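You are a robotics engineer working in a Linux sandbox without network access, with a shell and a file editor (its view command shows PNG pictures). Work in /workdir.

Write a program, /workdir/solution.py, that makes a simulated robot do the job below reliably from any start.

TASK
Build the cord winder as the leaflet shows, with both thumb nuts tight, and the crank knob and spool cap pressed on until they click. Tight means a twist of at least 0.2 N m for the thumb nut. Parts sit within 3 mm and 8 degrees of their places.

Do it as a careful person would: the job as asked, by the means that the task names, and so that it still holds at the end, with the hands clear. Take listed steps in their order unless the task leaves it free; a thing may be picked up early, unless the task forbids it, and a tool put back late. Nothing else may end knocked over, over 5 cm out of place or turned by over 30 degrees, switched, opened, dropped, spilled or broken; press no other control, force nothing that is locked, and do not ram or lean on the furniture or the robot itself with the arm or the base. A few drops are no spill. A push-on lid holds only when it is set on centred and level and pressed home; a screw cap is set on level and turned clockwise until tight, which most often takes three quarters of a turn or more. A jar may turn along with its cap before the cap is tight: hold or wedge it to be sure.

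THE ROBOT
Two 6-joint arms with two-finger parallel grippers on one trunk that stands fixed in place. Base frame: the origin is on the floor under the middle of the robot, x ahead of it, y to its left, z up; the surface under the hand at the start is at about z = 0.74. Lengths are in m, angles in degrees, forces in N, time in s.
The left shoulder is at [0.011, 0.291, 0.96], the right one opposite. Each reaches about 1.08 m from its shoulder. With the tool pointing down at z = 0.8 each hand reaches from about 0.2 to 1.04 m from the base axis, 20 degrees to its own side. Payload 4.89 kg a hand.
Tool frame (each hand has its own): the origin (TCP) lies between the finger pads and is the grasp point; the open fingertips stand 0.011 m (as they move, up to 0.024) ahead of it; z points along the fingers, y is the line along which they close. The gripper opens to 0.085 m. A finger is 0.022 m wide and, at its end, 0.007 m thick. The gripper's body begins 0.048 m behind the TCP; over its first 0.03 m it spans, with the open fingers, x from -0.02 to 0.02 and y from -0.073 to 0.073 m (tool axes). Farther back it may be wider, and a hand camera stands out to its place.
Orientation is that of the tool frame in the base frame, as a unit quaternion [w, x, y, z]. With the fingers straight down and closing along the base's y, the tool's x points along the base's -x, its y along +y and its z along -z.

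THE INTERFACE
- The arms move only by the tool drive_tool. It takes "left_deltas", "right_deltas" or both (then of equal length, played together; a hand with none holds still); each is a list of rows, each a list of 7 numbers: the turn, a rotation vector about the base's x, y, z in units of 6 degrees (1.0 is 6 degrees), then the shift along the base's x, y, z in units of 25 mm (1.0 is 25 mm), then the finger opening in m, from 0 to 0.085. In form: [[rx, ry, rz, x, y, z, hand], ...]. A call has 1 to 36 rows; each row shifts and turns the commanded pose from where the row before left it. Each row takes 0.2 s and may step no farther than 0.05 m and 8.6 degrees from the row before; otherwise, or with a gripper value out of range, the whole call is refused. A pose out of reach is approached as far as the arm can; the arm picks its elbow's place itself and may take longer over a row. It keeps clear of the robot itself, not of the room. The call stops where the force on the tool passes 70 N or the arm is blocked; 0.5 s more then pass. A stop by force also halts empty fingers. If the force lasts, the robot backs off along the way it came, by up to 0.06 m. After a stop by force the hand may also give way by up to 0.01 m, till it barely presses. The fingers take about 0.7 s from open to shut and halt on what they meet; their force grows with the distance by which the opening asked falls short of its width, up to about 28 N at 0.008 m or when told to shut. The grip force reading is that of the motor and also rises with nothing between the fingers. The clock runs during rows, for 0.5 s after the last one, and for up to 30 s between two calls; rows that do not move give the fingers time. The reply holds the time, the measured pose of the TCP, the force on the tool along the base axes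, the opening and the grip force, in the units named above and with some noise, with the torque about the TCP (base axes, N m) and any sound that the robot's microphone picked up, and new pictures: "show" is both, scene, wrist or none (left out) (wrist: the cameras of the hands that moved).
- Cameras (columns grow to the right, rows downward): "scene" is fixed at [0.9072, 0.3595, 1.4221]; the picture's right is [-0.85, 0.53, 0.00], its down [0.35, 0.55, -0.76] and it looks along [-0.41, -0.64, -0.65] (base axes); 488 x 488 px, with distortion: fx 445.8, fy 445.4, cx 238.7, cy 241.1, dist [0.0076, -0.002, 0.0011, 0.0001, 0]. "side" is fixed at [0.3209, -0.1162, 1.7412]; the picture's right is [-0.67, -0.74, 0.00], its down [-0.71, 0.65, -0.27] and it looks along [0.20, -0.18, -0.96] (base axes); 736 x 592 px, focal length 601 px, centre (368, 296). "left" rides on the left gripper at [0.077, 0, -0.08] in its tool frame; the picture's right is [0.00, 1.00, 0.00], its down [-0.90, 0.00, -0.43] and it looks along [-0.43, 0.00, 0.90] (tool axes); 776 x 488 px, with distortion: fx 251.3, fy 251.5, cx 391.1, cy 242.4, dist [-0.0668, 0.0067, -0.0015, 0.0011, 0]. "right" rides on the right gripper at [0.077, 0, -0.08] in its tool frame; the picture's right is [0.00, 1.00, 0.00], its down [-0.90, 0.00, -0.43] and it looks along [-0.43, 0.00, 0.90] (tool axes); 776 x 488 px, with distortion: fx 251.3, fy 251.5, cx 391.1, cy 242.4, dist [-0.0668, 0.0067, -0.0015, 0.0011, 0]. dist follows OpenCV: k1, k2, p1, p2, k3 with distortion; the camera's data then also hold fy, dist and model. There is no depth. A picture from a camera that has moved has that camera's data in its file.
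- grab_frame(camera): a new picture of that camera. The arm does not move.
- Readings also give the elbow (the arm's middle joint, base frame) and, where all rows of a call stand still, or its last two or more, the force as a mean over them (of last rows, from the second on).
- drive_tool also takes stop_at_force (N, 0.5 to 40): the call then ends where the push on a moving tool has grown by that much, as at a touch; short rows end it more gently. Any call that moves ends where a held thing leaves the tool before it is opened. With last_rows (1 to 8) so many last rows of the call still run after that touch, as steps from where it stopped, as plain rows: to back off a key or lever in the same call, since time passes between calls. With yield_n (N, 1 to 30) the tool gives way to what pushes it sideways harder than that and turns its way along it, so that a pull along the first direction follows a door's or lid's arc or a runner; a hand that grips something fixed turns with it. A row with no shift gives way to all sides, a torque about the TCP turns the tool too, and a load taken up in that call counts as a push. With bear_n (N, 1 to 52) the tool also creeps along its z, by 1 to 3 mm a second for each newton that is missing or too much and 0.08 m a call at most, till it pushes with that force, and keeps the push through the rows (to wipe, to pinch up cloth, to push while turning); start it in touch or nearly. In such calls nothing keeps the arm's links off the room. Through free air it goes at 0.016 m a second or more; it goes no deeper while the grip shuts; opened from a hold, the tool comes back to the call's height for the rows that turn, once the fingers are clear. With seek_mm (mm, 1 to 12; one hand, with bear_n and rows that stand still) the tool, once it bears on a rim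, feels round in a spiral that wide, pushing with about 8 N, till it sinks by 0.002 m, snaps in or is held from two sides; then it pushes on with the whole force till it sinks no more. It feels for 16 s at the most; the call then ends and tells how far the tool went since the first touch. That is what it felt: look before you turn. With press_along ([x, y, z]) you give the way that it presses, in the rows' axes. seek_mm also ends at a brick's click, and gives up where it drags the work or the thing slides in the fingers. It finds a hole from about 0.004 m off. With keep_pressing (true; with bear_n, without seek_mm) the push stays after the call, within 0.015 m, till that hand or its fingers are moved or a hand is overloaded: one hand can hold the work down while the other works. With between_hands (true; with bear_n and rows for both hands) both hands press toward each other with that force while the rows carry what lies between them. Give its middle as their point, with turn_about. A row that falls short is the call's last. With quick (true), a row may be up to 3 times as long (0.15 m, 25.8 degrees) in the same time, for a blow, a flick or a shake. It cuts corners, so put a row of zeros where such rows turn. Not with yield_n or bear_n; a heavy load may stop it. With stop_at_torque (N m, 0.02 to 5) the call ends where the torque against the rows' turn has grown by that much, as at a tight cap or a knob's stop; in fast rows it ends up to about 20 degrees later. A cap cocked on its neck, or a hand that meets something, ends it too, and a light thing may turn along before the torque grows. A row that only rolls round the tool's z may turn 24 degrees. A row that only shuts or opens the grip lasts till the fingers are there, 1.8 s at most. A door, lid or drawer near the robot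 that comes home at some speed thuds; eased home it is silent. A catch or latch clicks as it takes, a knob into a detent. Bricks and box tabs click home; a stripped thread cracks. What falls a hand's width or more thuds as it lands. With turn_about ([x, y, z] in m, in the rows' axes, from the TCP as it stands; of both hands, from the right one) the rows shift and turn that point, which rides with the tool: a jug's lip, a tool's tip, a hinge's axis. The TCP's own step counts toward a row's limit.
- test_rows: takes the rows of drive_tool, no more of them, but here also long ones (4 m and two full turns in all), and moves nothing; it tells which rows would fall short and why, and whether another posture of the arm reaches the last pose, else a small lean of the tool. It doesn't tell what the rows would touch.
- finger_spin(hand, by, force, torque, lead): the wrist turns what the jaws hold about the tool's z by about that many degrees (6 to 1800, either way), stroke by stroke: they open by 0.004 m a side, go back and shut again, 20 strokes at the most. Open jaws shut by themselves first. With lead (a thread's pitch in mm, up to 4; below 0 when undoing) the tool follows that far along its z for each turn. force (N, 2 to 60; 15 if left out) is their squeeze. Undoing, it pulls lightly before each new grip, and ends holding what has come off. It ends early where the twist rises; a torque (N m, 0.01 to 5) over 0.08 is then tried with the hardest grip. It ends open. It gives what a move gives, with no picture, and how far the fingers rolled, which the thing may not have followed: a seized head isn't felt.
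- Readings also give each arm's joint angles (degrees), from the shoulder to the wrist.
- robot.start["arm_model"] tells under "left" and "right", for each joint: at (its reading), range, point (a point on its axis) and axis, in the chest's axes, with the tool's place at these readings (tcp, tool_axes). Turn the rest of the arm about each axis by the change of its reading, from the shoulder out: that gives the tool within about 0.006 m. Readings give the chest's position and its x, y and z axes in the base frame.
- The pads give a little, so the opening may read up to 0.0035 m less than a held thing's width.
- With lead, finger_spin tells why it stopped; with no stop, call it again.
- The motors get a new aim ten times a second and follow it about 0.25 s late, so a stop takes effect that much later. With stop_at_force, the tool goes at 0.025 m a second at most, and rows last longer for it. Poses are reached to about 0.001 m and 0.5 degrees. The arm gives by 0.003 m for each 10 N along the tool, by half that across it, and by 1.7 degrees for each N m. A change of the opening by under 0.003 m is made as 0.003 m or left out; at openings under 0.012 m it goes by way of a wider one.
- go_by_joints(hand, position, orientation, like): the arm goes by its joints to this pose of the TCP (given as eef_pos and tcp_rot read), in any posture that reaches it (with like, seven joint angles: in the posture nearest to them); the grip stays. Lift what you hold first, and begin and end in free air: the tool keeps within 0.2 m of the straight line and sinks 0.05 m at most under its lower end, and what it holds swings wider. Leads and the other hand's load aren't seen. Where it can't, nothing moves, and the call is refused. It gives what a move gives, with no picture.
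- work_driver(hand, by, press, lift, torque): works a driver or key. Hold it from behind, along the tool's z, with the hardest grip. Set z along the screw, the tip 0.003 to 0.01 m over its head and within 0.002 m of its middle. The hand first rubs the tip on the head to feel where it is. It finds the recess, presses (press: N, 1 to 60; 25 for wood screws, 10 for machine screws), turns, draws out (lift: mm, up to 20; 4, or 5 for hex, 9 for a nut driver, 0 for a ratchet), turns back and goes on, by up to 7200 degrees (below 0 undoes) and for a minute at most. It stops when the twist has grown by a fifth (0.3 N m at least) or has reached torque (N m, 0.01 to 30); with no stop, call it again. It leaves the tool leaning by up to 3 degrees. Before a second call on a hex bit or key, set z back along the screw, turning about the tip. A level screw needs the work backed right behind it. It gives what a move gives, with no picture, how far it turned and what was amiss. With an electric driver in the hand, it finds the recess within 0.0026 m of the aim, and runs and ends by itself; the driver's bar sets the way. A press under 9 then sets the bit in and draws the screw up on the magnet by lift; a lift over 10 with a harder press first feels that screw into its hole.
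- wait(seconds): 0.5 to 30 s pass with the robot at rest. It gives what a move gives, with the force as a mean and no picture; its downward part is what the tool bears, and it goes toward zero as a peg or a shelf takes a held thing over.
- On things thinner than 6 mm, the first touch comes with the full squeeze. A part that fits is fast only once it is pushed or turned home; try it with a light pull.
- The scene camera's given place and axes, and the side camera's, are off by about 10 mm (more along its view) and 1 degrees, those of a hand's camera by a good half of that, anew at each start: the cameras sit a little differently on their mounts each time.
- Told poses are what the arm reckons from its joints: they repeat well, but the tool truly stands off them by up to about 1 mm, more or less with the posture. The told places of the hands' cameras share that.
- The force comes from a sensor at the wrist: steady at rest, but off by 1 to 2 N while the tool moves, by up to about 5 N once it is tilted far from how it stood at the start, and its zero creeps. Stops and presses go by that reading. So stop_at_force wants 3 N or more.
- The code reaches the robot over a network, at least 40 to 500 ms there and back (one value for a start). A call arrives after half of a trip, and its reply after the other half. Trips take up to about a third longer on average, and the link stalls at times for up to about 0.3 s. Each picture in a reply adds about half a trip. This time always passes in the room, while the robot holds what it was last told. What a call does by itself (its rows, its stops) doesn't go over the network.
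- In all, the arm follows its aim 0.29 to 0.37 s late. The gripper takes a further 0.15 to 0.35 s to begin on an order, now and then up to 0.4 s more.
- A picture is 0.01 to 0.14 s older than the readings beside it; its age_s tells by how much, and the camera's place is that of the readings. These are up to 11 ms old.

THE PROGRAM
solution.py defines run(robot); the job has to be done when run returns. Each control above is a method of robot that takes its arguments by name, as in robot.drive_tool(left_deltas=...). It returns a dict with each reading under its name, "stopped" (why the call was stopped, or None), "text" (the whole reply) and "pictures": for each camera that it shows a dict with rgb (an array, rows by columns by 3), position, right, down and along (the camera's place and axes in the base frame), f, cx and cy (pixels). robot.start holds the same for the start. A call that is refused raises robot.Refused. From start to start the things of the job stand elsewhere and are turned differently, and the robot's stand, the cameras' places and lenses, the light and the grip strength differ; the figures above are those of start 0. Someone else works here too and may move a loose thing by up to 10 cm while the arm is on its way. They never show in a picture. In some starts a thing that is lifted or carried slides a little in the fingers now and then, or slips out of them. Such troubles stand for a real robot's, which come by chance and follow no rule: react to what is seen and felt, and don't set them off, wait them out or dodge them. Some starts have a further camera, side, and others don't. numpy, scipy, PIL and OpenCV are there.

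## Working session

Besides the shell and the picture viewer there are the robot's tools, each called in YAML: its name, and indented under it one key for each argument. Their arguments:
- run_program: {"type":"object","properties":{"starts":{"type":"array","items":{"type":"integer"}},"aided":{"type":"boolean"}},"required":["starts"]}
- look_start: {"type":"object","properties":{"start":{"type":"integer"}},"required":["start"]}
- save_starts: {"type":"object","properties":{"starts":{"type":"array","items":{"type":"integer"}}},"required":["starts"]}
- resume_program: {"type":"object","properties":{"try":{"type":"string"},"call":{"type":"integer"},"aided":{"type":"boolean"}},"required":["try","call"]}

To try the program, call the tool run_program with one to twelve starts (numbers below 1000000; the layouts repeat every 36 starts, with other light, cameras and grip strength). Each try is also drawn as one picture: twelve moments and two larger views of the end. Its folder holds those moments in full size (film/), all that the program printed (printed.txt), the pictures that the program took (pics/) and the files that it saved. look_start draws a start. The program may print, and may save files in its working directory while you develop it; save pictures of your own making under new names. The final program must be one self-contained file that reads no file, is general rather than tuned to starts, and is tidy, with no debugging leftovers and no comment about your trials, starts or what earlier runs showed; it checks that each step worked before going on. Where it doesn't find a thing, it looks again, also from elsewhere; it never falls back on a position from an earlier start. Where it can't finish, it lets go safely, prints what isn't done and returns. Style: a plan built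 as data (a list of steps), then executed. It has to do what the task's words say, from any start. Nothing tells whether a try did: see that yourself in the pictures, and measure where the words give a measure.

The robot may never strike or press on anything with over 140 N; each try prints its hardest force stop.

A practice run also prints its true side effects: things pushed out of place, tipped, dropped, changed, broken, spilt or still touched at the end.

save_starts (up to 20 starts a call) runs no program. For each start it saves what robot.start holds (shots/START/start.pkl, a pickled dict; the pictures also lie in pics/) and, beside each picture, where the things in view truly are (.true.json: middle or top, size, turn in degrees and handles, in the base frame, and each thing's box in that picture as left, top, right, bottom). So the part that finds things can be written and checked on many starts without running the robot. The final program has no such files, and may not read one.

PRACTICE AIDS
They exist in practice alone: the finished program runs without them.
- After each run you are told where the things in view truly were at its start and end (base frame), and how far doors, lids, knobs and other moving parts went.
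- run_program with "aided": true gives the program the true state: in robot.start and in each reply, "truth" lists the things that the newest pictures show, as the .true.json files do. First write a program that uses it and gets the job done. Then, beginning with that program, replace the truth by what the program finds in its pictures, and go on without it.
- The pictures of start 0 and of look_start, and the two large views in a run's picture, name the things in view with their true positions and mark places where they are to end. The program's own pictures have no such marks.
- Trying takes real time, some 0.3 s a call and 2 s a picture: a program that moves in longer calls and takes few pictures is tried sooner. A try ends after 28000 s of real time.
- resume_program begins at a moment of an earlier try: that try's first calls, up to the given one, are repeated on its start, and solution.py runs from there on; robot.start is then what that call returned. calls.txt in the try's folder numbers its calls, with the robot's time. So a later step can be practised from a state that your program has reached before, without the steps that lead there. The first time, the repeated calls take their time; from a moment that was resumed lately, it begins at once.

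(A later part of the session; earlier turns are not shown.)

View /workdir/t.png

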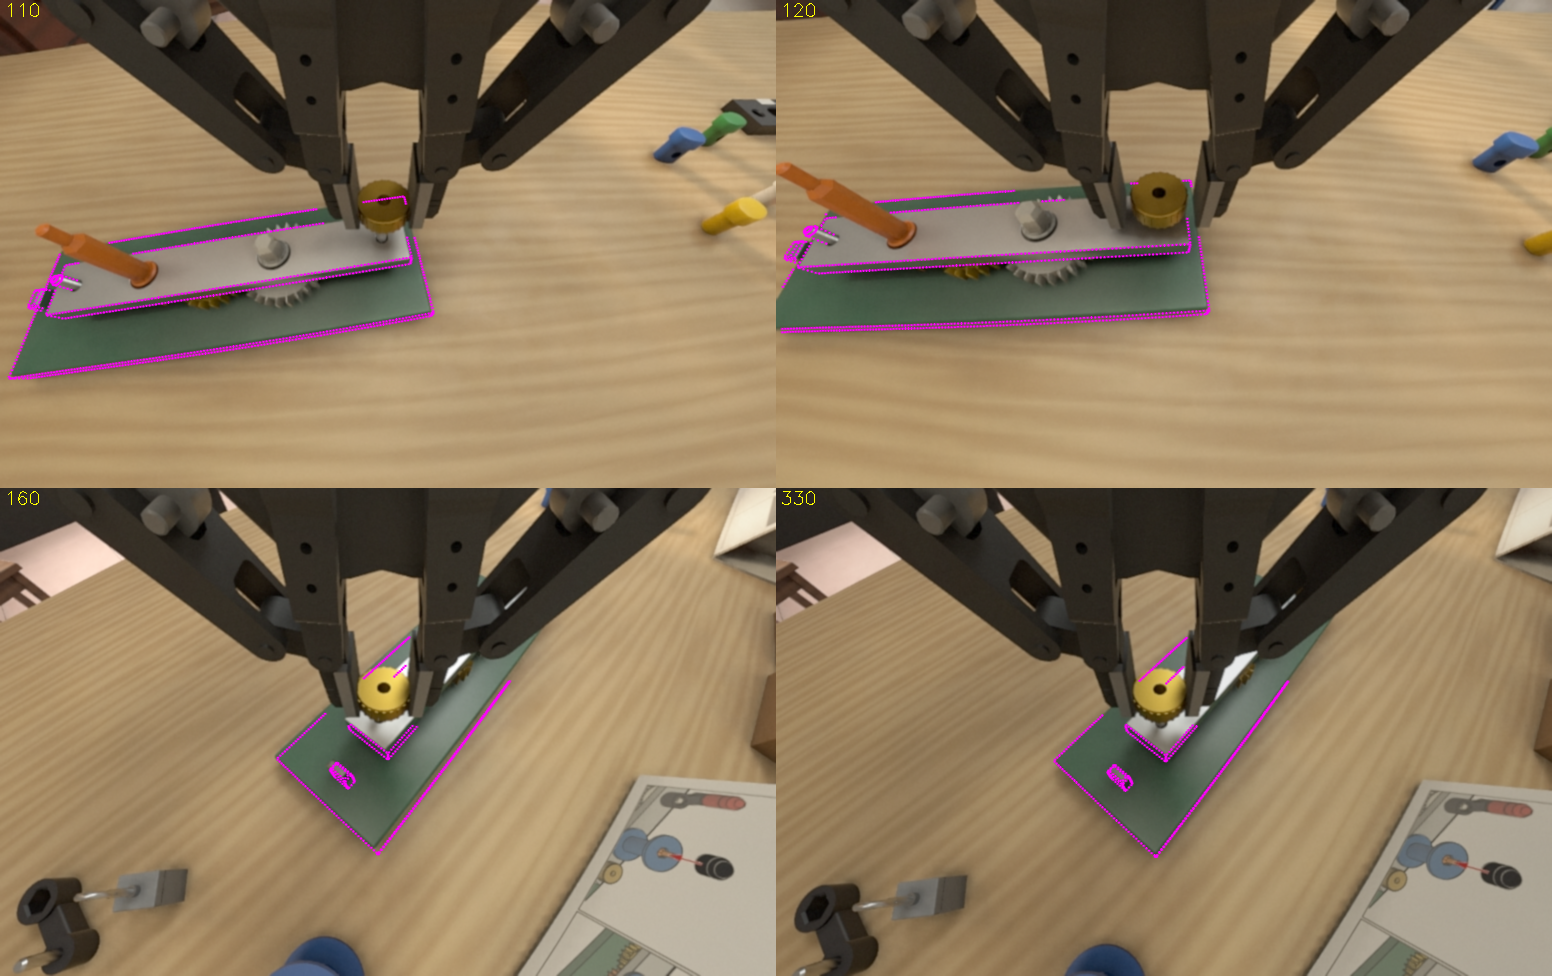

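```bash
cd /workdir && wc -l src/*.py && cat src/a_geometry.py src/b_vision.py
```

```text
  301 src/a_geometry.py
  255 src/b_vision.py
  240 src/c_finding.py
  142 src/d_hand.py
  162 src/e_planning.py
  283 src/f_bench.py
  359 src/g_build.py
 1742 total
import contextlib
import functools
import re
from typing import NamedTuple

import cv2
import numpy as np
from scipy import ndimage
from scipy.spatial import ConvexHull
from scipy.spatial.transform import Rotation

MM = 0.001
TABLE = 0.74
UP = np.array([0.0, 0.0, 1.0])


# ---------------------------------------------------------------- poses

def pose(place=(0, 0, 0), yaw=0.0, axes=None):
    """A 4x4 pose from a place and either a turn about z (degrees) or a matrix of axes."""
    out = np.eye(4)
    out[:3, :3] = Rotation.from_euler("z", yaw, degrees=True).as_matrix() if axes is None else axes
    out[:3, 3] = place
    return out


def inverse(frame):
    return np.linalg.inv(frame)


def apply(frame, points):
    return np.asarray(points, float) @ frame[:3, :3].T + frame[:3, 3]


def nudged(frame, step):
    """The pose shifted by step[:3] and turned about its own origin by the rotation vector step[3:]."""
    return pose(frame[:3, 3] + step[:3], axes=cv2.Rodrigues(np.asarray(step[3:], float))[0] @ frame[:3, :3])


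def yaw_of(frame):
    return float(np.degrees(np.arctan2(frame[1, 0], frame[0, 0])))


def lean_of(frame):
    return float(np.degrees(np.arccos(np.clip(frame[2, 2], -1, 1))))


def wrap(angle, period=360.0):
    return (angle + period / 2) % period - period / 2


def heading(degrees):
    return np.array([np.cos(np.radians(degrees)), np.sin(np.radians(degrees)), 0.0])


def unit(vectors):
    return vectors / np.maximum(np.linalg.norm(vectors, axis=-1, keepdims=True), 1e-12)


def turn_between(start, end):
    """The rotation vector of the least turn that takes one direction into another."""
    axis = np.cross(start, end)
    return unit(axis) * np.arctan2(np.linalg.norm(axis), start @ end)


def raised(frame, height):
    return pose(height * UP) @ frame


# ---------------------------------------------------------------- shapes (drawn in mm)

def ring(radius, z, x=0.0, y=0.0, sides=36, phase=0.0):
    angles = np.radians(phase) + np.arange(sides) * 2 * np.pi / sides
    return np.c_[x + radius * np.cos(angles), y + radius * np.sin(angles), np.full(sides, float(z))]


def lathe(profile, x=0.0, y=0.0, sides=36):
    """A convex turned solid, as its rings, from (radius, height) pairs."""
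    return np.array([ring(radius, z, x, y, sides) for radius, z in profile])


def block(profile, x=0.0, y=0.0):
    """A convex solid of rectangular section from (length, width, height) triples."""
    corners = np.array([[1, -1], [1, 1], [-1, 1], [-1, -1]]) / 2
    return np.array([np.c_[corners * [length, width] + [x, y], np.full(4, float(z))]
                     for length, width, z in profile])


def teeth(count, root, tip, thick, height):
    """The pointed teeth of a gear, the first along x."""
    outline = np.array([[root - 0.5, -thick / 2], [tip, -0.25], [tip, 0.25], [root - 0.5, thick / 2]])
    tooth = np.array([np.c_[outline, np.full(4, float(z))] for z in (0, height)])
    return [apply(pose(yaw=360 * k / count), tooth) for k in range(count)]


OUTLINE, CREASES, GLINTS = range(3)


class Shape:
    """Convex solids, dull or shiny, and the rims of holes in them, with points sampled along all edges."""

    def __init__(self, solids, holes=(), spacing=1.5, shiny=()):
        self.solids = [np.asarray(solid) * MM for solid in [*solids, *shiny]]
        self.holes = [np.asarray(hole) * MM for hole in holes]
        edges, planes = [], []
        for rings in self.solids:
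            after = np.roll(rings, -1, axis=1)
            walls = unit(np.cross(after[:-1] - rings[:-1], rings[1:] - rings[:-1]))
            axis = unit(np.cross(rings[0, 1] - rings[0, 0], rings[0, 2] - rings[0, 1]))
            lid = np.tile(axis, (1, rings.shape[1], 1))
            faces = np.concatenate([-lid, walls, lid])
            glints = len(planes) >= len(solids)
            edges.append((rings, after, faces[:-1], faces[1:], glints, glints))
            edges.append((rings[:-1], rings[1:], walls, np.roll(walls, 1, axis=1), glints or rings.shape[1] > 8, glints))
            normals = np.vstack([walls.reshape(-1, 3), -axis, axis])
            anchors = np.vstack([rings[:-1].reshape(-1, 3), rings[0, 0], rings[-1, 0]])
            planes.append(np.c_[normals, (normals * anchors).sum(1)])
        for rim in self.holes:
            facing = np.tile(unit(np.cross(rim[1] - rim[0], rim[2] - rim[1])), (len(rim), 1))
            edges.append((rim, np.roll(rim, -1, axis=0), facing, -facing, False, False))
        start, end, first, second = (np.vstack([edge[k].reshape(-1, 3) for edge in edges]) for k in range(4))
        smooth, glints = (np.concatenate([np.full(edge[0].size // 3, edge[k]) for edge in edges]) for k in (4, 5))
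        length = np.linalg.norm(end - start, axis=1)
        counts = np.maximum(1, np.round(length / (spacing * MM))).astype(int)
        owner = np.repeat(np.arange(len(counts)), counts)
        share = np.concatenate([(np.arange(count) + 0.5) / count for count in counts])
        self.points = start[owner] + share[:, None] * (end - start)[owner]
        self.tangents = unit(end - start)[owner]
        self.stretch = (length / counts)[owner]
        self.first, self.second, self.smooth, self.glints = first[owner], second[owner], smooth[owner], glints[owner]
        self.on_rim = owner >= len(counts) - sum(len(rim) for rim in self.holes)
        self.planes = np.vstack(planes).astype(np.float32)
        self.groups = np.cumsum([0] + [len(group) for group in planes[:-1]])
        self.corners = np.vstack([solid.reshape(-1, 3) for solid in self.solids])
        self.middle = (self.corners.min(0) + self.corners.max(0)) / 2
        self.radius = np.linalg.norm(self.corners - self.middle, axis=1).max()

    def skin(self):
        """Points about 3 mm apart on all faces."""
        faces = []
        for rings in self.solids:
            lids = np.broadcast_to(rings.mean(1, keepdims=True), rings.shape)
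            mesh = np.concatenate([lids[:1], rings, lids[-1:]])
            mesh = np.concatenate([mesh, mesh[:, :1]], axis=1)
            for band in (mesh[k:k + 2] for k in range(len(mesh) - 1)):
                splits = [np.ceil(np.linalg.norm(np.diff(band, axis=k), axis=2).max() / (3 * MM)) for k in (0, 1)]
                counts = np.multiply(splits, np.subtract(band.shape[:2], 1)) + 1
                faces.append(ndimage.zoom(band, (*counts / band.shape[:2], 1), order=1, mode="nearest").reshape(-1, 3))
        points = np.vstack(faces)
        return points[np.unique(np.round(points / (2 * MM)), axis=0, return_index=True)[1]]

    def bulk(self):
        """The corners of each solid that is neither a tooth nor a pin, and the centre of their mass."""
        solids = [solid.reshape(-1, 3) for solid in self.solids]
        solids = [solid for solid in solids if ConvexHull(solid).volume > (8 * MM) ** 3]
        return solids, np.average([solid.mean(0) for solid in solids], 0, [ConvexHull(solid).volume for solid in solids])

    def rests(self):
        """The planes on which it lies at rest: outward normal and offset."""
        planes, centre = ConvexHull(self.corners).equations, self.bulk[1]
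        feet = centre - (planes @ np.r_[centre, 1])[:, None] * planes[:, :3]
        return planes[(feet @ planes[:, :3].T + planes[:, 3]).max(1) < 0.01 * MM]

    def hides(self, points, eye, grown=-0.15 * MM):
        """Which points the solids hide from the eye; both are given in the shape's frame."""
        normals, offsets = self.planes[:, :3], self.planes[:, 3] + grown
        room = offsets - points.astype(np.float32) @ normals.T
        slope = (eye - points).astype(np.float32) @ normals.T
        reach = room / np.where(np.abs(slope) < 1e-9, 1e-9, slope)
        enters = np.maximum.reduceat(np.where(slope <= -1e-9, reach, 0), self.groups, axis=1)
        leaves = np.minimum.reduceat(np.where(slope > -1e-9, reach, 1), self.groups, axis=1)
        return (np.maximum(enters, 0) < np.minimum(leaves, 1)).any(1)

    def seen_from(self, eye, detail):
        """The indices of the edge points that show from the eye: outline and rims, then creases, then what is shiny."""
        first = ((eye - self.points) * self.first).sum(1) > 0
        second = ((eye - self.points) * self.second).sum(1) > 0
        shown = np.where(self.on_rim, first, (first ^ second) | ((detail >= CREASES) & first & ~self.smooth))
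        index = np.flatnonzero(shown & ((detail >= GLINTS) | ~self.glints))
        return index[~self.hides(self.points[index], eye)]

    def distance(self, points):
        """How far each point lies outside the solids, at the least."""
        beyond = points.astype(np.float32) @ self.planes[:, :3].T - self.planes[:, 3]
        return np.maximum.reduceat(beyond, self.groups, axis=1).min(1)


def hexagon(flats, z):
    return ring(flats / np.sqrt(3), z, sides=6)


def bore(rim, height=None):
    """The rims of a hole that goes up from the underside, and through if the part's height is given."""
    return [rim[::-1]] + ([] if height is None else [rim + height * UP])


def slab(outline, half_width):
    """A convex outline in the y-z plane, drawn out along x."""
    return np.array([np.c_[np.full(len(outline), x), outline] for x in (-half_width, half_width)])


GEAR_AXES = {"large gear": -47.0, "idler gear": -0.4, "spindle gear": 32.1}
STUDS = (-111.0, 77.0)
TAB = 115.0
CRANK_ARM = 36.0

SHAPES = {
    "base": Shape(
        [block([(268.8, 89.2, 3), (268.8, 89.2, 13.5)]), block([(6, 12, 13.5), (6, 12, 28.5), (4, 10, 30)], TAB)]
        + [lathe([(8, 13.5), (8, 15.3)], x) for x in GEAR_AXES.values()]
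        + [lathe([(3.9, 15.3), (3.9, top - 2), (2.5, top)], x, sides=24)
           for x, top in zip(GEAR_AXES.values(), (34.2, 26.6, 34.2))]
        + [lathe([(8.8, 13.5), (8.8, 27)], x) for x in STUDS]
        + [lathe([(3, 27), (3, 47.6), (1.8, 49.1)], x, sides=24) for x in STUDS], spacing=2),
    "large gear": Shape(
        [lathe([(23.7, 0), (23.7, 10.1)], sides=52), lathe([(8.8, 10.1), (8.8, 22.5)]),
         [hexagon(12, 22.5), hexagon(12, 33.3), hexagon(8.1, 36.5)]] + teeth(26, 23.7, 27.8, 2.2, 10.1),
        bore(ring(4.2, 0, sides=24)), 2),
    "idler gear": Shape(
        [lathe([(17.7, 0), (17.7, 10)], sides=40)] + teeth(20, 17.7, 21.8, 2.0, 10), bore(ring(4.2, 0, sides=24), 10), 2),
    "spindle gear": Shape(
        [lathe([(9.6, 0), (9.6, 10)]), lathe([(8, 10), (8, 22.5)]),
         [hexagon(10, 22.5), hexagon(10, 61.6), hexagon(6, 64.3)],
         lathe([(3, 64.3), (3, 74), (2, 75.5)], sides=24)] + teeth(12, 9.6, 13.8, 1.6, 10),
        bore(ring(4.2, 0, sides=24)), 2),
    "bridge": Shape(
        [block([(215.9, 31.7, 0), (215.9, 31.7, 10)])],
        [rim for radius, x in ((3.5, -94), (9.7, -30), (8.7, 49.1), (3.5, 94)) for rim in bore(ring(radius, 0, x), 10)], 2),
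    "thumb nut": Shape(
        [lathe([(12.7, 4), (12.7, 14), (12.1, 15.1)]), lathe([(8, 0), (8, 4)])], bore(ring(3.1, 0, sides=24), 15.1)),
    "crank": Shape(
        [lathe([(11.9, 0), (11.9, 14.1)]), lathe([(8.9, 0), (8.9, 14.1)], CRANK_ARM),
         block([(22, 13.9, 1.4), (22, 13.9, 11.5)], 20), lathe([(3, 14.1), (3, 28.7), (1.8, 30.2)], CRANK_ARM, sides=24)],
        bore(hexagon(14.4, 0), 14.1)),
    "crank knob": Shape([lathe([(9.3, 0), (9.3, 24.1), (6.1, 28.2)])], bore(ring(3.2, 0, sides=24))),
    "spool": Shape(
        [lathe([(22.9, 0), (22.9, 3.1)], sides=48), lathe([(10.9, 3.1), (10.9, 37.1)]),
         lathe([(22.9, 37.1), (22.9, 40.2)], sides=48)], bore(hexagon(12.3, 0), 40.2)),
    "spool cap": Shape([lathe([(11.85, 0), (11.85, 11.8), (9.1, 15.1)])], bore(ring(3.2, 0, sides=24))),
    "cord guide": Shape(
        [block([(17.7, 23.7, 0), (17.7, 23.7, 22.6)])], bore(block([(7, 13, 0)])[0]), spacing=1,
        shiny=[lathe([(2, 22.6), (2, 37)], sides=8), slab(ring(7.8, 0, y=43.9, sides=12)[:, :2], 1.4)]),
    "leaflet": Shape([slab([(-96, 0), (95, 0), (58, 265), (55, 265)], 210)], spacing=6),
}


def fingertip(opening):
    """How far the fingertips stand ahead of the tool's origin; they swing on an arc."""
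    return 0.0238 - 0.057 + np.sqrt(0.057 ** 2 - (opening / 2 - 0.006) ** 2)


@functools.cache
def gripper(opening_mm):
    """The gripper with its camera, in the tool frame."""
    half, tip = opening_mm / 2, fingertip(opening_mm * MM) / MM
    finger = [([(half, tip - 37.5), (half + 7.5, tip - 37.5), (half + 7.5, tip), (half, tip)], 11),
              ([(half + 7.5, tip - 38), (half + 15, tip - 38), (half + 15, tip - 5), (half + 7.5, tip - 5)], 8),
              ([(1, -88), (max(half + 38, 73), tip - 101), (half + 38, tip - 46), (half + 15, tip - 38),
                (half + 1, tip - 38)], 17)]
    solids = [apply(pose(yaw=turn), slab(outline, width)) for outline, width in finger for turn in (0, 180)]
    solids += [block([(40, 90, -100), (40, 90, -80), (40, 50, -50)]), lathe([(42, -290), (42, -100)], sides=12),
               block([(28, 40, -127), (28, 40, -85)], -44), block([(40, 30, -122), (40, 30, -86)], 87)]
    return Shape(solids, spacing=6)


LOST, ROUGHLY, CLOSELY = range(3)


class Thing:
    """Something on the table, in the hand or on the winder, its pose, and how well that is known."""

    def __init__(self, kind, frame):
        self.kind, self.frame, self.shape, self.known = kind, frame, SHAPES[kind], ROUGHLY

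    @property
    def middle(self):
        return apply(self.frame, self.shape.middle)

    @property
    def centre(self):
        return apply(self.frame, self.shape.bulk[1])

    def turned(self, turn):
        """Its like, turned about its centre by a rotation vector."""
        return Thing(self.kind, nudged(pose(self.centre), np.r_[0, 0, 0, turn]) @ pose(-self.centre) @ self.frame)

    def settled(self):
        """Its like, at rest on the table in the nearest pose in which it can rest."""
        downs = self.shape.rests[:, :3] @ self.frame[:3, :3].T
        like = self.turned(turn_between(downs[downs[:, 2].argmin()], -UP))
        return Thing(self.kind, raised(like.frame, TABLE - apply(like.frame, self.shape.corners)[:, 2].min()))

    def at_rest(self, tolerance=2 * MM):
        return np.linalg.norm(apply(self.frame - self.settled().frame, self.shape.corners), axis=1).max() < tolerance

    def stands(self):
        """Whether it is known to stand upright on the table."""
        return self.known != LOST and lean_of(self.frame) < 0.5 and abs(self.frame[2, 3] - TABLE) < 0.5 * MM


# ---------------------------------------------------------------- pictures

CAMERA_IN_TOOL = pose((0.0765, 0, -0.0802), axes=np.array([[0, -0.9026, -0.4305], [1, 0, 0], [0, -0.4305, 0.9026]]))
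MOUNT_SPREAD = np.r_[[6 * MM] * 3, [np.radians(0.7)] * 3]
WOOD = (4.85, 0.23, 0.35)
PAINTS = {
    "wood": ((0, 0, 0), (0.35, 0.035, 0.055)),
    "green": ((-0.5, -0.45, -0.11), (0.35, 0.11, 0.07)),
    "white": ((0.2, -0.165, -0.27), (0.35, 0.05, 0.06)),
    "grey": ((-0.35, -0.13, -0.24), (0.27, 0.06, 0.08)),
    "black": ((-1.2, -0.07, -0.16), (0.3, 0.08, 0.15)),
    "yellow": ((-0.3, 0.06, 0.8), (0.45, 0.08, 0.3)),
    "orange": ((-0.7, 0.48, 0.55), (0.35, 0.1, 0.3)),
    "red": ((-0.8, 0.85, -0.02), (0.35, 0.18, 0.15)),
    "blue": ((-0.55, -0.57, -0.85), (0.4, 0.16, 0.14)),
}


def spread(shift_mm=(0, 0, 0), turn_degrees=(0, 0, 0)):
    return np.r_[np.multiply(shift_mm, MM), np.radians(turn_degrees)]


ON_TABLE = spread((10, 10, 0), (0, 0, 15))
NEAR_BY = spread((2, 2, 0), (0, 0, 3))
ANYHOW = spread((6, 6, 6), (12, 12, 12))
NARROW, WIDE = (2, 1.5), (6, 4, 2.5, 1.5)


class Mount:
    """How a hand's camera sits off its told place, as a step in the camera's own frame."""

    def __init__(self):
        self.step = np.zeros(6)
        self.doubt = 8 * MM


class View:
    """A picture of a hand's camera, with the geometry to look things up in it."""

    def __init__(self, picture, mount, opening):
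        self.image = cv2.GaussianBlur(picture["rgb"].astype(np.float32), (0, 0), 0.6)
        self.matrix = np.array([[picture["f"], 0, picture["cx"]],
                                [0, picture.get("fy", picture["f"]), picture["cy"]], [0, 0, 1]])
        self.distortion = np.array(picture.get("dist", np.zeros(5)), float)
        left, _, right = np.linalg.svd(np.c_[picture["right"], picture["down"], picture["along"]])
        self.told = pose(picture["position"], axes=left @ right)
        self.tool = self.told @ inverse(CAMERA_IN_TOOL)
        self.mount, self.gripper = mount, gripper(round(opening / MM))

    @property
    def camera(self):
        return self.told @ nudged(np.eye(4), self.mount.step)

    def project(self, points):
        """Pixels of points; what lies far outside the lens's field lands outside the picture."""
        local = apply(inverse(self.camera), points)
        x, y = (local[..., k] / np.maximum(local[..., 2], 1e-3) for k in (0, 1))
        k1, k2, p1, p2, k3 = self.distortion
        square = np.minimum(x * x + y * y, 5.0)
        radial = 1 + square * (k1 + square * (k2 + square * k3))
        x, y = np.clip(x, -3, 3), np.clip(y, -3, 3)
        bent = np.stack([x * radial + 2 * p1 * x * y + p2 * (square + 2 * x * x),
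                         y * radial + 2 * p2 * x * y + p1 * (square + 2 * y * y)], axis=-1)
        return bent * np.diag(self.matrix)[:2] + self.matrix[:2, 2]

    def on_plane(self, pixels, height):
        """Where the rays through these pixels meet a level plane."""
        flat = cv2.undistortPointsIter(np.asarray(pixels, float).reshape(-1, 1, 2), self.matrix, self.distortion,
                                       None, None, (cv2.TERM_CRITERIA_COUNT, 20, 0))[:, 0]
        camera = self.camera
        rays = np.c_[flat, np.ones(len(flat))] @ camera[:3, :3].T
        return camera[:3, 3] + rays * ((height - camera[2, 3]) / np.minimum(rays[:, 2:], -0.05))

    def shows(self, points, blockers=(), border=6):
        """Which points lie in the picture and behind neither the fingers nor the blockers."""
        pixels = self.project(points)
        shown = ((pixels > border) & (pixels < np.array(self.image.shape[1::-1]) - border)).all(1)
        eye = self.camera[:3, 3]
        covers = [(self.gripper, self.tool, self.mount.doubt)] + [(thing.shape, thing.frame, MM) for thing in blockers]
        for shape, frame, margin in covers:
            back = inverse(frame)
            local, local_eye = apply(back, points), apply(back, eye)
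            aside = np.linalg.norm(np.cross(unit(local - local_eye), shape.middle - local_eye), axis=1)
            index = np.flatnonzero(shown & (aside < shape.radius + margin))
            if len(index):
                near_eye = local[index] + 0.8 * (local_eye - local[index])
                shown[index] = ~shape.hides(local[index], near_eye if shape is self.gripper else local_eye, margin)
        return shown

    def tone(self):
        """Each pixel's brightness, red over green and green over blue, as logarithms and relative to the table."""
        tone = cv2.transform(np.log(self.image + 4), np.array([[1 / 3, 1 / 3, 1 / 3], [1, -1, 0], [0, 1, -1]]))
        some, table = tone[::6, ::6].reshape(-1, 3), np.array(WOOD)
        for window in (0.15, 0.1, 0.06):
            alike = (np.linalg.norm(some[:, 1:] - table[1:], axis=1) < window) & (some[:, 0] > table[0] - 0.6)
            table = np.median(some[alike], axis=0) if alike.sum() > 50 else table
        return tone - table.astype(np.float32)

    def painted(self, paint):
        """How likely each pixel shows this paint, and not the table or some other one."""
        own, table = (cv2.transform(cv2.transform(self.tone, np.c_[np.eye(3), np.negative(middle)]) ** 2,
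                                    np.power([scatter], -2.0)) for middle, scatter in (PAINTS[paint], PAINTS["wood"]))
        rival = 10 if paint == "wood" else np.minimum(table + 3, 10)
        return 1 / (1 + np.exp(np.minimum((own - rival) / 2, 30)))

    def clear(self, blockers=()):
        """A mask of the pixels in which neither the fingers nor the blockers hide the table."""
        height, width = self.image.shape[:2]
        pixels = np.stack(np.meshgrid(np.arange(3.5, width, 8), np.arange(3.5, height, 8)), axis=-1)
        shown = self.shows(self.on_plane(pixels, TABLE), blockers).reshape(pixels.shape[:2])
        return cv2.resize(shown.astype(np.float32), (width, height))

    def sample(self, pixels, layer=None, method=cv2.INTER_LINEAR):
        pixels = np.asarray(pixels, np.float32)
        return cv2.remap(self.image if layer is None else layer, pixels[..., 0], pixels[..., 1], method,
                         borderMode=cv2.BORDER_REPLICATE)


class Edges:
    """A thing's edges as one view should show them, matched with the nearest edges in the picture."""

    def __init__(self, view, thing, blockers=(), detail=CREASES):
        shape, frame = thing.shape, thing.frame
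        index = shape.seen_from(apply(inverse(frame), view.camera[:3, 3]), detail)
        points = apply(frame, shape.points[index])
        shown = view.shows(points, [other for other in blockers if other is not thing])
        self.view, self.points, index = view, points[shown], index[shown]
        self.share = shown.sum() / max(len(shown), 1)
        self.pixels = view.project(self.points)
        along = (view.project(self.points + 1e-4 * shape.tangents[index] @ frame[:3, :3].T) - self.pixels) / 1e-4
        self.length = np.linalg.norm(along, axis=1) * shape.stretch[index]
        self.along = unit(along)
        self.across = self.along[:, ::-1] * [1, -1]

    def match(self, reach):
        """Finds each point's gap (pixels) to an edge within reach, and how clear that edge is (0 to 1)."""
        steps = np.arange(-reach - 1, reach + 1.01, 0.25)
        lines = self.pixels[:, None] + steps[:, None] * self.across[:, None]
        profile = np.mean([self.view.sample(lines + shift * self.along[:, None], method=cv2.INTER_CUBIC)
                           for shift in (-0.8, 0, 0.8)], axis=0)
        slope = np.linalg.norm(profile[:, 4:] - profile[:, :-4], axis=2)
        before, here, after = slope[:, :-2], slope[:, 1:-1], slope[:, 2:]
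        merit = (here >= np.maximum(before, after)) * here * np.exp(-0.5 * (steps[3:-3] / reach) ** 2)
        best = np.arange(len(merit)), merit.argmax(1)
        before, here, after = before[best], here[best], after[best]
        vertex = np.clip(0.5 * (before - after) / np.minimum(before - 2 * here + after, -1e-6), -1, 1)
        self.gap = steps[3:-3][best[1]] + 0.25 * vertex
        self.clarity = (merit[best] > 0) * here ** 2 / (here ** 2 + 12.0 ** 2)
        return self

    def slopes(self, frame):
        """How the points move across their edges (pixels) with a small step of the thing in this frame."""
        pull = np.stack([((self.view.project(self.points + 1e-4 * axis) - self.pixels) * self.across).sum(1) / 1e-4
                         for axis in np.eye(3)], axis=1)
        return np.c_[pull @ frame[:3, :3], np.cross(self.points - frame[:3, 3], pull) @ frame[:3, :3]]


def matched(views, thing, reach, blockers, detail=None):
    """A thing's edges in each view. Creases lie close together, so unless told only a short reach matches them."""
    detail = detail if detail is not None else CREASES if reach < 3 else OUTLINE
    found = [Edges(view, thing, blockers, detail) for view in views]
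    return [edges.match(reach) for edges in found if len(edges.points) >= 8]


def robust_step(slopes, matches, reach, offset, spreads):
    """The step that closes most gaps, drawn towards the starting guess, from which it stands off by offset."""
    gaps = np.concatenate([edges.gap for edges in matches])
    trust = np.concatenate([edges.clarity * np.minimum(edges.length, 3) for edges in matches])
    scaled = slopes * spreads
    drawn = offset / np.where(spreads > 0, spreads, np.inf)
    step = np.zeros(len(spreads))
    for scale in np.geomspace(1.5, 0.4, 6) * reach:
        weights = trust / (1 + ((gaps - scaled @ step) / scale) ** 2) ** 2
        step = np.linalg.solve(scaled.T @ (scaled * weights[:, None]) + np.eye(len(step)),
                               scaled.T @ (weights * gaps) - drawn)
    return step * spreads


def fit(thing, views, blockers, spreads=ON_TABLE, reaches=NARROW, riders=()):
    """Moves a thing, together with its riders, onto their edges in the pictures."""
    starts, about, total = {each: each.frame for each in (thing, *riders)}, pose(thing.middle), np.zeros(6)
    for reach in reaches:
        matches = [edges for each in starts for edges in matched(views, each, reach, blockers)]
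        if not matches:
            return
        moved = about @ pose(total[:3])
        total += robust_step(np.vstack([edges.slopes(moved) for edges in matches]), matches, reach, total, spreads)
        for each, start in starts.items():
            each.frame = about @ nudged(np.eye(4), total) @ inverse(about) @ start


def borne_out(thing, views, blockers, detail):
    """The length (pixels) of a thing's edges that the pictures bear out, and the length that they should show."""
    matches = matched(views, thing, 2, blockers, detail)
    return np.array([sum((edges.length * edges.clarity / (1 + (edges.gap / 0.9) ** 4)).sum() for edges in matches),
                     sum(edges.length.sum() for edges in matches)])


def agreement(thing, views, blockers=(), detail=OUTLINE, riders=()):
    """The share of the edges of a thing and its riders that the pictures bear out."""
    borne, total = sum(borne_out(each, views, blockers, detail) for each in (thing, *riders))
    return borne / max(total, 30)


def try_out(thing, frames, views, blockers, spreads=NEAR_BY, reaches=NARROW, riders=()):
    """Fits a thing from each of these poses, keeps the fit that the pictures bear out best, and tells how well."""
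    seats, outcomes = {each: inverse(thing.frame) @ each.frame for each in (thing, *riders)}, []

    def put(frame):
        for each, seat in seats.items():
            each.frame = frame @ seat

    for frame in frames:
        put(frame)
        fit(thing, views, blockers, spreads, reaches, riders)
        outcomes.append((agreement(thing, views, blockers, CREASES, riders), thing.frame))
    share, frame = max(outcomes, key=lambda outcome: outcome[0])
    put(frame)
    return share


def spun(frame, turns):
    return [frame @ pose(yaw=turn) for turn in turns]


def shifted(frame, way, lengths_mm):
    return [pose(way * length * MM) @ frame for length in lengths_mm]


def calibrate(things, views, reaches):
    """Fits the cameras' mounts together with the places of things that stand on the table."""
    mounts = list({id(view.mount): view.mount for view in views}.values())
    spreads = np.concatenate([MOUNT_SPREAD] * len(mounts) + [ON_TABLE] * len(things))
    for reach in reaches:
        rows, matches = [], []
        for number, thing in enumerate(things, len(mounts)):
            for edges in matched(views, thing, reach, things):
                row = np.zeros((len(edges.points), len(spreads) // 6, 6))
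                row[:, number] = edges.slopes(pose(thing.frame[:3, 3]))
                row[:, mounts.index(edges.view.mount)] = -edges.slopes(edges.view.camera)
                rows.append(row.reshape(len(row), -1))
                matches.append(edges)
        if not matches:
            return
        offset = np.concatenate([mount.step for mount in mounts] + [np.zeros(6 * len(things))])
        steps = robust_step(np.vstack(rows), matches, reach, offset, spreads).reshape(-1, 6)
        for mount, step in zip(mounts, steps):
            mount.step = mount.step + step
        for thing, step in zip(things, steps[len(mounts):]):
            thing.frame = nudged(thing.frame, step)
    for mount in mounts:
        mount.doubt = 1.5 * MM
```

```bash
cd /workdir && cat src/g_build.py
```

```text
# ---------------------------------------------------------------- building

THREAD_TURN = 2190
SNUG_TWIST, TIGHT_TWIST, TIGHTENING_TWIST = 0.09, 0.23, 0.28
GEARING = {"large gear": 1, "idler gear": -26 / 20, "spindle gear": 26 / 12}
ATTEMPTS = 8


class Impasse(Exception):
    """Something went wrong that no further attempt can mend."""


class Step(NamedTuple):
    """One step of the leaflet. Lengths are in mm, turns in degrees."""
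    action: str
    kind: str
    on: str = "base"        # the part in whose frame the seat is given
    seat: tuple = (0, 0, 0)
    turn: float = 0         # the part's turn on its seat
    period: float = 10      # turned by this much, it fits just as well
    entry: float = 0        # how far above its seat it first meets what it goes on
    catch: float = 0        # how far above its seat it rests until it is pressed or screwed home
    twist: float = 0        # how far to twist it to and fro if it hangs
    facing: float = None    # the heading on the base to which it is then turned
    sag: float = 0          # how far it tips once it is let go


class Builder(Bench):
    """Carries out the steps."""

    @property
    def base(self):
        return self.named("base")

    def fit_winder(self, frames, views, *how):
        """Fits the base, with the bridge once that is on it, to pictures; all that is built on it goes along."""
        back, bridge = inverse(self.base.frame), [part for part in self.built if part.kind == "bridge"]
        share = try_out(self.base, frames, views, self.things, *how, riders=bridge)
        for part in set(self.built) - {self.base, *bridge}:
            part.frame = self.base.frame @ back @ part.frame
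        return share

    def look_at_winder(self, view):
        start = self.base.frame
        share = self.fit_winder(shifted(start, start[:3, 0], (0, -2, 2)), [view])
        if share < PLAUSIBLE:
            share = self.fit_winder([self.base.frame, start], [view], ON_TABLE, WIDE)
        if share < 0.15:
            self.base.known = LOST
            raise Setback("the base is not where it was")

    def find_winder(self):
        """Finds the base anew, with all that is built on it."""
        for look in (lambda: self.look_round(self.base.middle), self.overview):
            views = look()
            found = find("base", views, self.besides(*self.built))
            frames = [self.base.frame, *(spun(found.frame, (0, 180)) if found else [])]
            if self.fit_winder(frames, views, ON_TABLE, WIDE) > PLAUSIBLE:
                self.base.known = CLOSELY
                return
        raise Setback("the base is not to be found")

    def study_base(self, step):
        """Finds the base and takes close pictures of it, which settle how the right camera sits."""
        base = self.loose(step.kind)
        views = self.look_round(base.middle, 0.13, hand=self.right)
        find_turn(base, views, self.things)
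        calibrate([base], views, (4, 2.5, 1.5, 1.5))
        if agreement(base, views, self.things) < CONVINCING:
            self.things.remove(base)
            raise Setback("the base is not where it seemed to be")
        base.known, self.built = CLOSELY, [base]

    def draw_near(self, _):
        """Drags the base by its farther stud if some of it lies beyond the right arm's reach."""
        def slack(place):
            return self.right.fold(tool_pose(place + 0.13 * UP, 0))[0]

        def studs():
            return sorted(apply(self.base.frame, [(x * MM, 0, 0) for x in STUDS]), key=slack)

        if slack(studs()[0]) > 8 * MM:
            return
        hand = self.pick_up(self.base, lambda grasp: 100 * (
            np.linalg.norm((self.base.frame @ grasp.tool)[:2, 3] - studs()[0][:2]) > 0.05))
        (far, near), terrain, options = studs(), self.terrain(), []
        for aside in range(-45, 46, 15):
            pull = (18 * MM - slack(far)) / np.cos(np.radians(aside))
            goal = far - pull * heading(np.degrees(np.arctan2(*(far - self.right.pivot)[1::-1])) + aside)
            move = nudged(pose(goal), np.r_[0, 0, 0, turn_between(far - near, goal - near)]) @ pose(-far)
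            options.append((terrain.crowding(apply(move @ self.base.frame, self.base.shape.skin)) + pull / 0.02, move))
        hand.go(cheapest(options)[1] @ hand.aim, stride=4 * MM, stop_at_force=25)
        self.let_go(hand)
        self.base.known = LOST
        self.find_winder()
        if slack(studs()[0]) < 8 * MM:
            raise Setback("the base is still too far off")

    def seats(self, step):
        """The poses in which the step's part sits right."""
        parent = self.named(step.on).frame
        yaws = yaw_of(parent) + step.turn + np.arange(0, 360, step.period)
        if step.facing is not None:
            yaws = [min(yaws, key=lambda yaw: abs(wrap(yaw - yaw_of(self.base.frame) - step.facing)))]
        return [pose(apply(parent, np.multiply(step.seat, MM)), yaw) for yaw in yaws]

    def seated(self, step, yaw):
        """The pose of the step's part at rest on its seat."""
        return pose(self.seats(step)[0][:3, 3], yaw) @ nudged(pose(), np.radians((0, 0, 0, 0, step.sag, 0)))

    def at_seat(self, step, yaw):
        """The pose of the tool that holds the step's part on its seat."""
        return tool_pose(self.seats(step)[0][:3, 3] + upright_grasps(step.kind)[0].tool[:3, 3], yaw)

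    def over_seat(self, step, part):
        return (part.frame - self.seats(step)[0])[:3, 3]

    def sits(self, step, part):
        """Whether the part rests on its seat or its catch."""
        x, y, z = self.over_seat(step, part) / MM
        return np.hypot(x, y) < 3 and -3 < z < step.catch + 3 and lean_of(part.frame) < 8

    def count_in(self, step, part):
        part.frame, part.known = self.seated(step, yaw_of(part.frame)), CLOSELY
        self.built.append(part)

    def terrain_for(self, step):
        return self.terrain(*(thing for thing in self.besides(*self.built) if thing.kind == step.kind))

    def bring_over(self, step, yaw=None):
        """Fetches the step's part and holds it just above its seat, with the tool at this yaw or at the safest."""
        hand, terrain, grasps = self.right, self.terrain_for(step), upright_grasps(step.kind)
        hazards = [min(100, terrain.hazard(hand, self.at_seat(step, turn), grasps[0].width + RELEASE_ROOM,
                                           step.entry * MM + 0.04)) for turn in range(0, 360, 5)]

        def hazard(tool):
            return hazards[round(yaw_and_lean(tool)[0] / 5) % len(hazards)]

        def onward(grasp):
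            return min(hazard(seat @ grasp.tool) for seat in seats)

        def cost(tool):
            if yaw is None:
                return hazard(tool) + abs(hand.roll(tool) - hand.roll(hand.aim)) / 120
            return abs(wrap(yaw_and_lean(tool)[0] - yaw))

        def above(height):
            tool = min((seat @ inverse(hand.hold) for seat in self.seats(step)), key=cost)
            return raised(tool, (step.entry + height) * MM)

        def check(view):
            self.check_hold(hand)
            self.look_at_winder(view)
            if not self.review_hold(hand, view):
                raise Setback(f"the {step.kind} has slid in the fingers")
            if step.on == "crank":
                fit(self.named(step.on), [view], self.things, spread((1, 1, 0), (0, 0, 5)), (3, 2, 1.5))

        seats = self.seats(step)
        least = min(map(onward, grasps))
        part = self.fetch(step.kind, lambda grasp: 0 if grasp.drawback else onward(grasp) - least)
        check(self.travel(hand, above(30)))
        check(hand.look(above(7)))
        hand.settle(above(4))
        return part

    def wiggle(self, radius, twist):
        """Bears lightly on the held part while leading it round a small circle and twisting it to and fro."""
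        hand = self.right
        middle, angles = hand.load.frame[:3, 3], np.linspace(0, 2 * np.pi, 17)[1:]
        circle = [pose(middle + radius * heading(np.degrees(2 * angle)) * min(1, 2.5 * np.sin(angle / 2)),
                       twist * np.sin(angle)) @ pose(-middle) @ hand.aim for angle in angles]
        hand.go(*circle, bear_n=4)

    def lower(self, step):
        """Lets the held part down until it rests on its seat or its catch."""
        hand, part, hangs = self.right, self.right.load, 0
        while hangs < 4:
            touched = hand.feel_down(self.over_seat(step, part)[2] + (5 - step.catch) * MM)
            self.check_hold(hand)
            height = self.over_seat(step, part)[2]
            if not touched and not hand.clicked:
                break
            if height < (step.catch + 3) * MM:
                hand.go(rest=3, bear_n=4)
                return
            self.wiggle((0.5 + 0.6 * hangs) * MM, step.twist * min(1, (hangs + 1) / 3))
            hangs += self.over_seat(step, part)[2] > height - 1.5 * MM
        self.base.known = LOST
        raise Setback(f"the {part.kind} does not find its seat")

    def swing(self, facing):
        """Leads the held crank round to a heading on the base; the gears turn with it."""
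        hand, start = self.right, self.right.load.frame
        turn = wrap(facing + yaw_of(self.base.frame) - yaw_of(start))
        hand.go(pose(start[:3, 3], turn) @ pose(-start[:3, 3]) @ hand.aim, swing=3, stop_at_force=12)
        turn = wrap(yaw_of(hand.load.frame) - yaw_of(start))
        for part in self.built:
            part.frame = part.frame @ pose(yaw=turn * GEARING.get(part.kind, 0))

    def confirm(self, step, part):
        """Lifts the hand off and checks in a picture that the part sits in its place."""
        hand, part.known = self.right, LOST
        hand.go(raised(hand.aim, 0.02))
        hand.opening = 0.06
        view = hand.look(raised(hand.aim, 0.05))
        self.look_at_winder(view)
        yaws = yaw_of(part.frame) + (np.zeros(1) if step.facing is None else np.arange(-24, 25, 6))
        frames = [frame for yaw in yaws for frame in shifted(self.seated(step, yaw), UP, (0, 4, 8, 12))]
        share = try_out(part, frames, [view], self.things, spread((1, 1, 1.5), (0, 0, 3)))
        if share < PLAUSIBLE or not self.sits(step, part):
            raise Setback(f"the {part.kind} may not sit in its place")

    def put_on(self, step):
        part = self.loose(step.kind)
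        if not self.sits(step, part):
            part = self.bring_over(step)
            self.lower(step)
            if step.facing is not None:
                self.swing(step.facing)
            self.let_go(self.right)
            self.confirm(step, part)
        self.count_in(step, part)

    def thumb_home(self, step):
        """Presses on the step's part with the shut fingertips, and tells whether that left it home."""
        hand = self.right
        top = apply(self.seats(step)[0], (SHAPES[step.kind].corners[:, 2].max() + fingertip(0)) * UP)
        hand.go(raised(hand.aim, 0.04))
        hand.set_fingers(0)
        self.travel(hand, tool_pose(top + 0.02 * UP, hand.azimuth(tool_pose(top, 0)) + hand.roll(hand.aim)))
        pressed = hand.feel_down(0.034, 36, 1.5 * MM)
        return hand.clicked or pressed and abs(hand.frame[2, 3] - top[2]) < 2 * MM

    def press_on(self, step):
        hand, part = self.right, self.loose(step.kind)
        if not self.sits(step, part):
            part = self.bring_over(step)
            self.lower(step)
            if not hand.clicked:
                hand.feel_down(self.over_seat(step, part)[2] + 8 * MM, 28, 1.5 * MM)
            self.let_go(hand)
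        part.known = LOST
        if not hand.clicked and not self.thumb_home(step):
            raise Setback(f"the {part.kind} did not click")
        self.count_in(step, part)

    def free_arc(self, step):
        """The yaws at which the longest clockwise stroke of the fingers round a nut begins and ends."""
        terrain, skin = self.terrain_for(step), gripper(round(GRIPS[step.kind][0].width + 13)).skin
        yaws = self.right.azimuth(self.at_seat(step, 0)) + np.arange(160, -161, -4)
        runs, _ = ndimage.label([terrain.room(apply(self.at_seat(step, yaw), skin), 6 * MM, False).min() > 0
                                 for yaw in yaws])
        if not runs.any():
            raise Impasse("there is no room to turn the nut")
        free = yaws[runs == np.bincount(runs[runs > 0]).argmax()]
        return free[0], free[-1]

    def stand_round_nut(self, step, yaw):
        hand = self.right
        hand.set_fingers(hand.grasp.width + RELEASE_ROOM)
        self.fit_winder([self.base.frame], [hand.look(self.at_seat(step, yaw))])
        hand.settle(self.at_seat(step, yaw))

    def run_down(self, stroke, most):
        """Turns a nut briskly and lightly, stroke by stroke, until it is snug; tells how far it went."""
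        hand, turned = self.right, 0
        loose, light = hand.grasp.width + 7 * MM, hand.grasp.width - 4 * MM
        hand.roll_by((0, light))
        while turned < most and not hand.roll_by((-stroke, light), stop_at_torque=SNUG_TWIST):
            turned += stroke
            hand.roll_by((0, loose), (stroke, loose), (0, light))
        return turned

    def tighten(self, stroke):
        """Turns a nut slowly with the hardest grip, and tells whether it took the twist."""
        hand = self.right
        hand.set_fingers(0)
        before = hand.read("wrist_torque")[2]
        stopped = hand.go(nudged(hand.aim, np.radians((0, 0, 0, 0, 0, -stroke))), swing=3, rest=2,
                          stop_at_torque=TIGHTENING_TWIST)
        twist = abs(hand.read("wrist_torque")[2] - before)
        self.let_go(hand)
        return "torque" in (stopped or "") or twist > TIGHT_TWIST

    def screw_on(self, step):
        hand, (first, last) = self.right, self.free_arc(step)
        nut = self.bring_over(step, first - 5)
        self.lower(step)
        axis, stroke, turned = nut.frame[:3, 3], first - last, min(first - last - 10, 120)
        hand.drive([pose(axis, -turn) @ pose(-axis) @ hand.aim for turn in np.linspace(0, turned, 16)[1:]], bear_n=4)
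        hand.load, nut.known = None, LOST
        while turned < THREAD_TURN + 900:
            self.stand_round_nut(step, first)
            turned += self.run_down(stroke, THREAD_TURN + 500 - turned) + min(stroke, 75)
            self.stand_round_nut(step, first)
            if self.tighten(min(stroke, 75)):
                if turned + stroke < 0.7 * THREAD_TURN:
                    raise Impasse("the nut binds before it is down")
                return self.count_in(step, nut)
        raise Setback("the nut does not get tight")

    def inspect(self, _):
        """Looks at the finished winder from three sides, to see that all on top of it is still in its place."""
        views = self.look_round(self.base.middle, 0.13, hand=self.right)
        self.fit_winder([self.base.frame], views)
        for part in self.built[1:]:
            turns = range(-24, 25, 6) if part.kind == "crank" else [0]
            riders = [self.named("crank knob")] * (part.kind == "crank")
            if part.kind not in GEARING and try_out(part, spun(part.frame, turns), views, self.things, riders=riders) < 0.2:
                raise Impasse(f"the {part.kind} is not to be seen in its place")

    def carry_out(self, step):
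        """Tries a step until it is done."""
        for _ in range(ATTEMPTS):
            try:
                self.clear_hands()
                if self.built and self.base.known == LOST:
                    self.find_winder()
                self.right.clicked = False
                return getattr(self, step.action)(step)
            except Setback as setback:
                print(f"Setback: {setback}.")
        raise Impasse("no attempt worked")


# The crank is left over the bridge, which bears it while the knob is pressed on and keeps it from sagging.
PLAN = [
    Step("study_base", "base"),
    Step("draw_near", "base"),
    Step("put_on", "large gear", seat=(GEAR_AXES["large gear"], 0, 15.5), period=180, entry=19),
    Step("put_on", "spindle gear", seat=(GEAR_AXES["spindle gear"], 0, 15.5), period=60, entry=19),
    Step("put_on", "idler gear", seat=(GEAR_AXES["idler gear"], 0, 15.5), turn=9, period=18, entry=11.5, twist=9),
    Step("put_on", "bridge", seat=(sum(STUDS) / 2, 0, 27), period=360, entry=64, twist=1.5),
    Step("screw_on", "thumb nut", seat=(STUDS[0], 0, 37), entry=12, catch=6),
    Step("screw_on", "thumb nut", seat=(STUDS[1], 0, 37), entry=12, catch=6),
    Step("put_on", "crank", "large gear", (0, 0, 23.4), period=60, entry=13.5, twist=25, facing=180, sag=3),
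    Step("press_on", "crank knob", "crank", (CRANK_ARM + 0.4, 0, 14.1), entry=16.5, catch=3),
    Step("put_on", "spool", "spindle gear", (0, 0, 23.2), period=60, entry=52.5, twist=25),
    Step("press_on", "spool cap", "spindle gear", (0, 0, 64.3), entry=11.3, catch=1.5),
    Step("put_on", "cord guide", seat=(TAB, 0, 13.6), period=180, entry=16.5, twist=5),
    Step("inspect", "winder"),
]


def run(robot):
    builder, to_do = Builder(robot), list(PLAN)
    try:
        while to_do:
            builder.carry_out(to_do[0])
            to_do.pop(0)
        print("The cord winder is built.")
    except Exception as error:
        print(f"Stopped: {error}. Not done:", ", ".join(f"{step.action} {step.kind}" for step in to_do))
    builder.clear_hands()
    for hand in (builder.left, builder.right):
        builder.park(hand)
```

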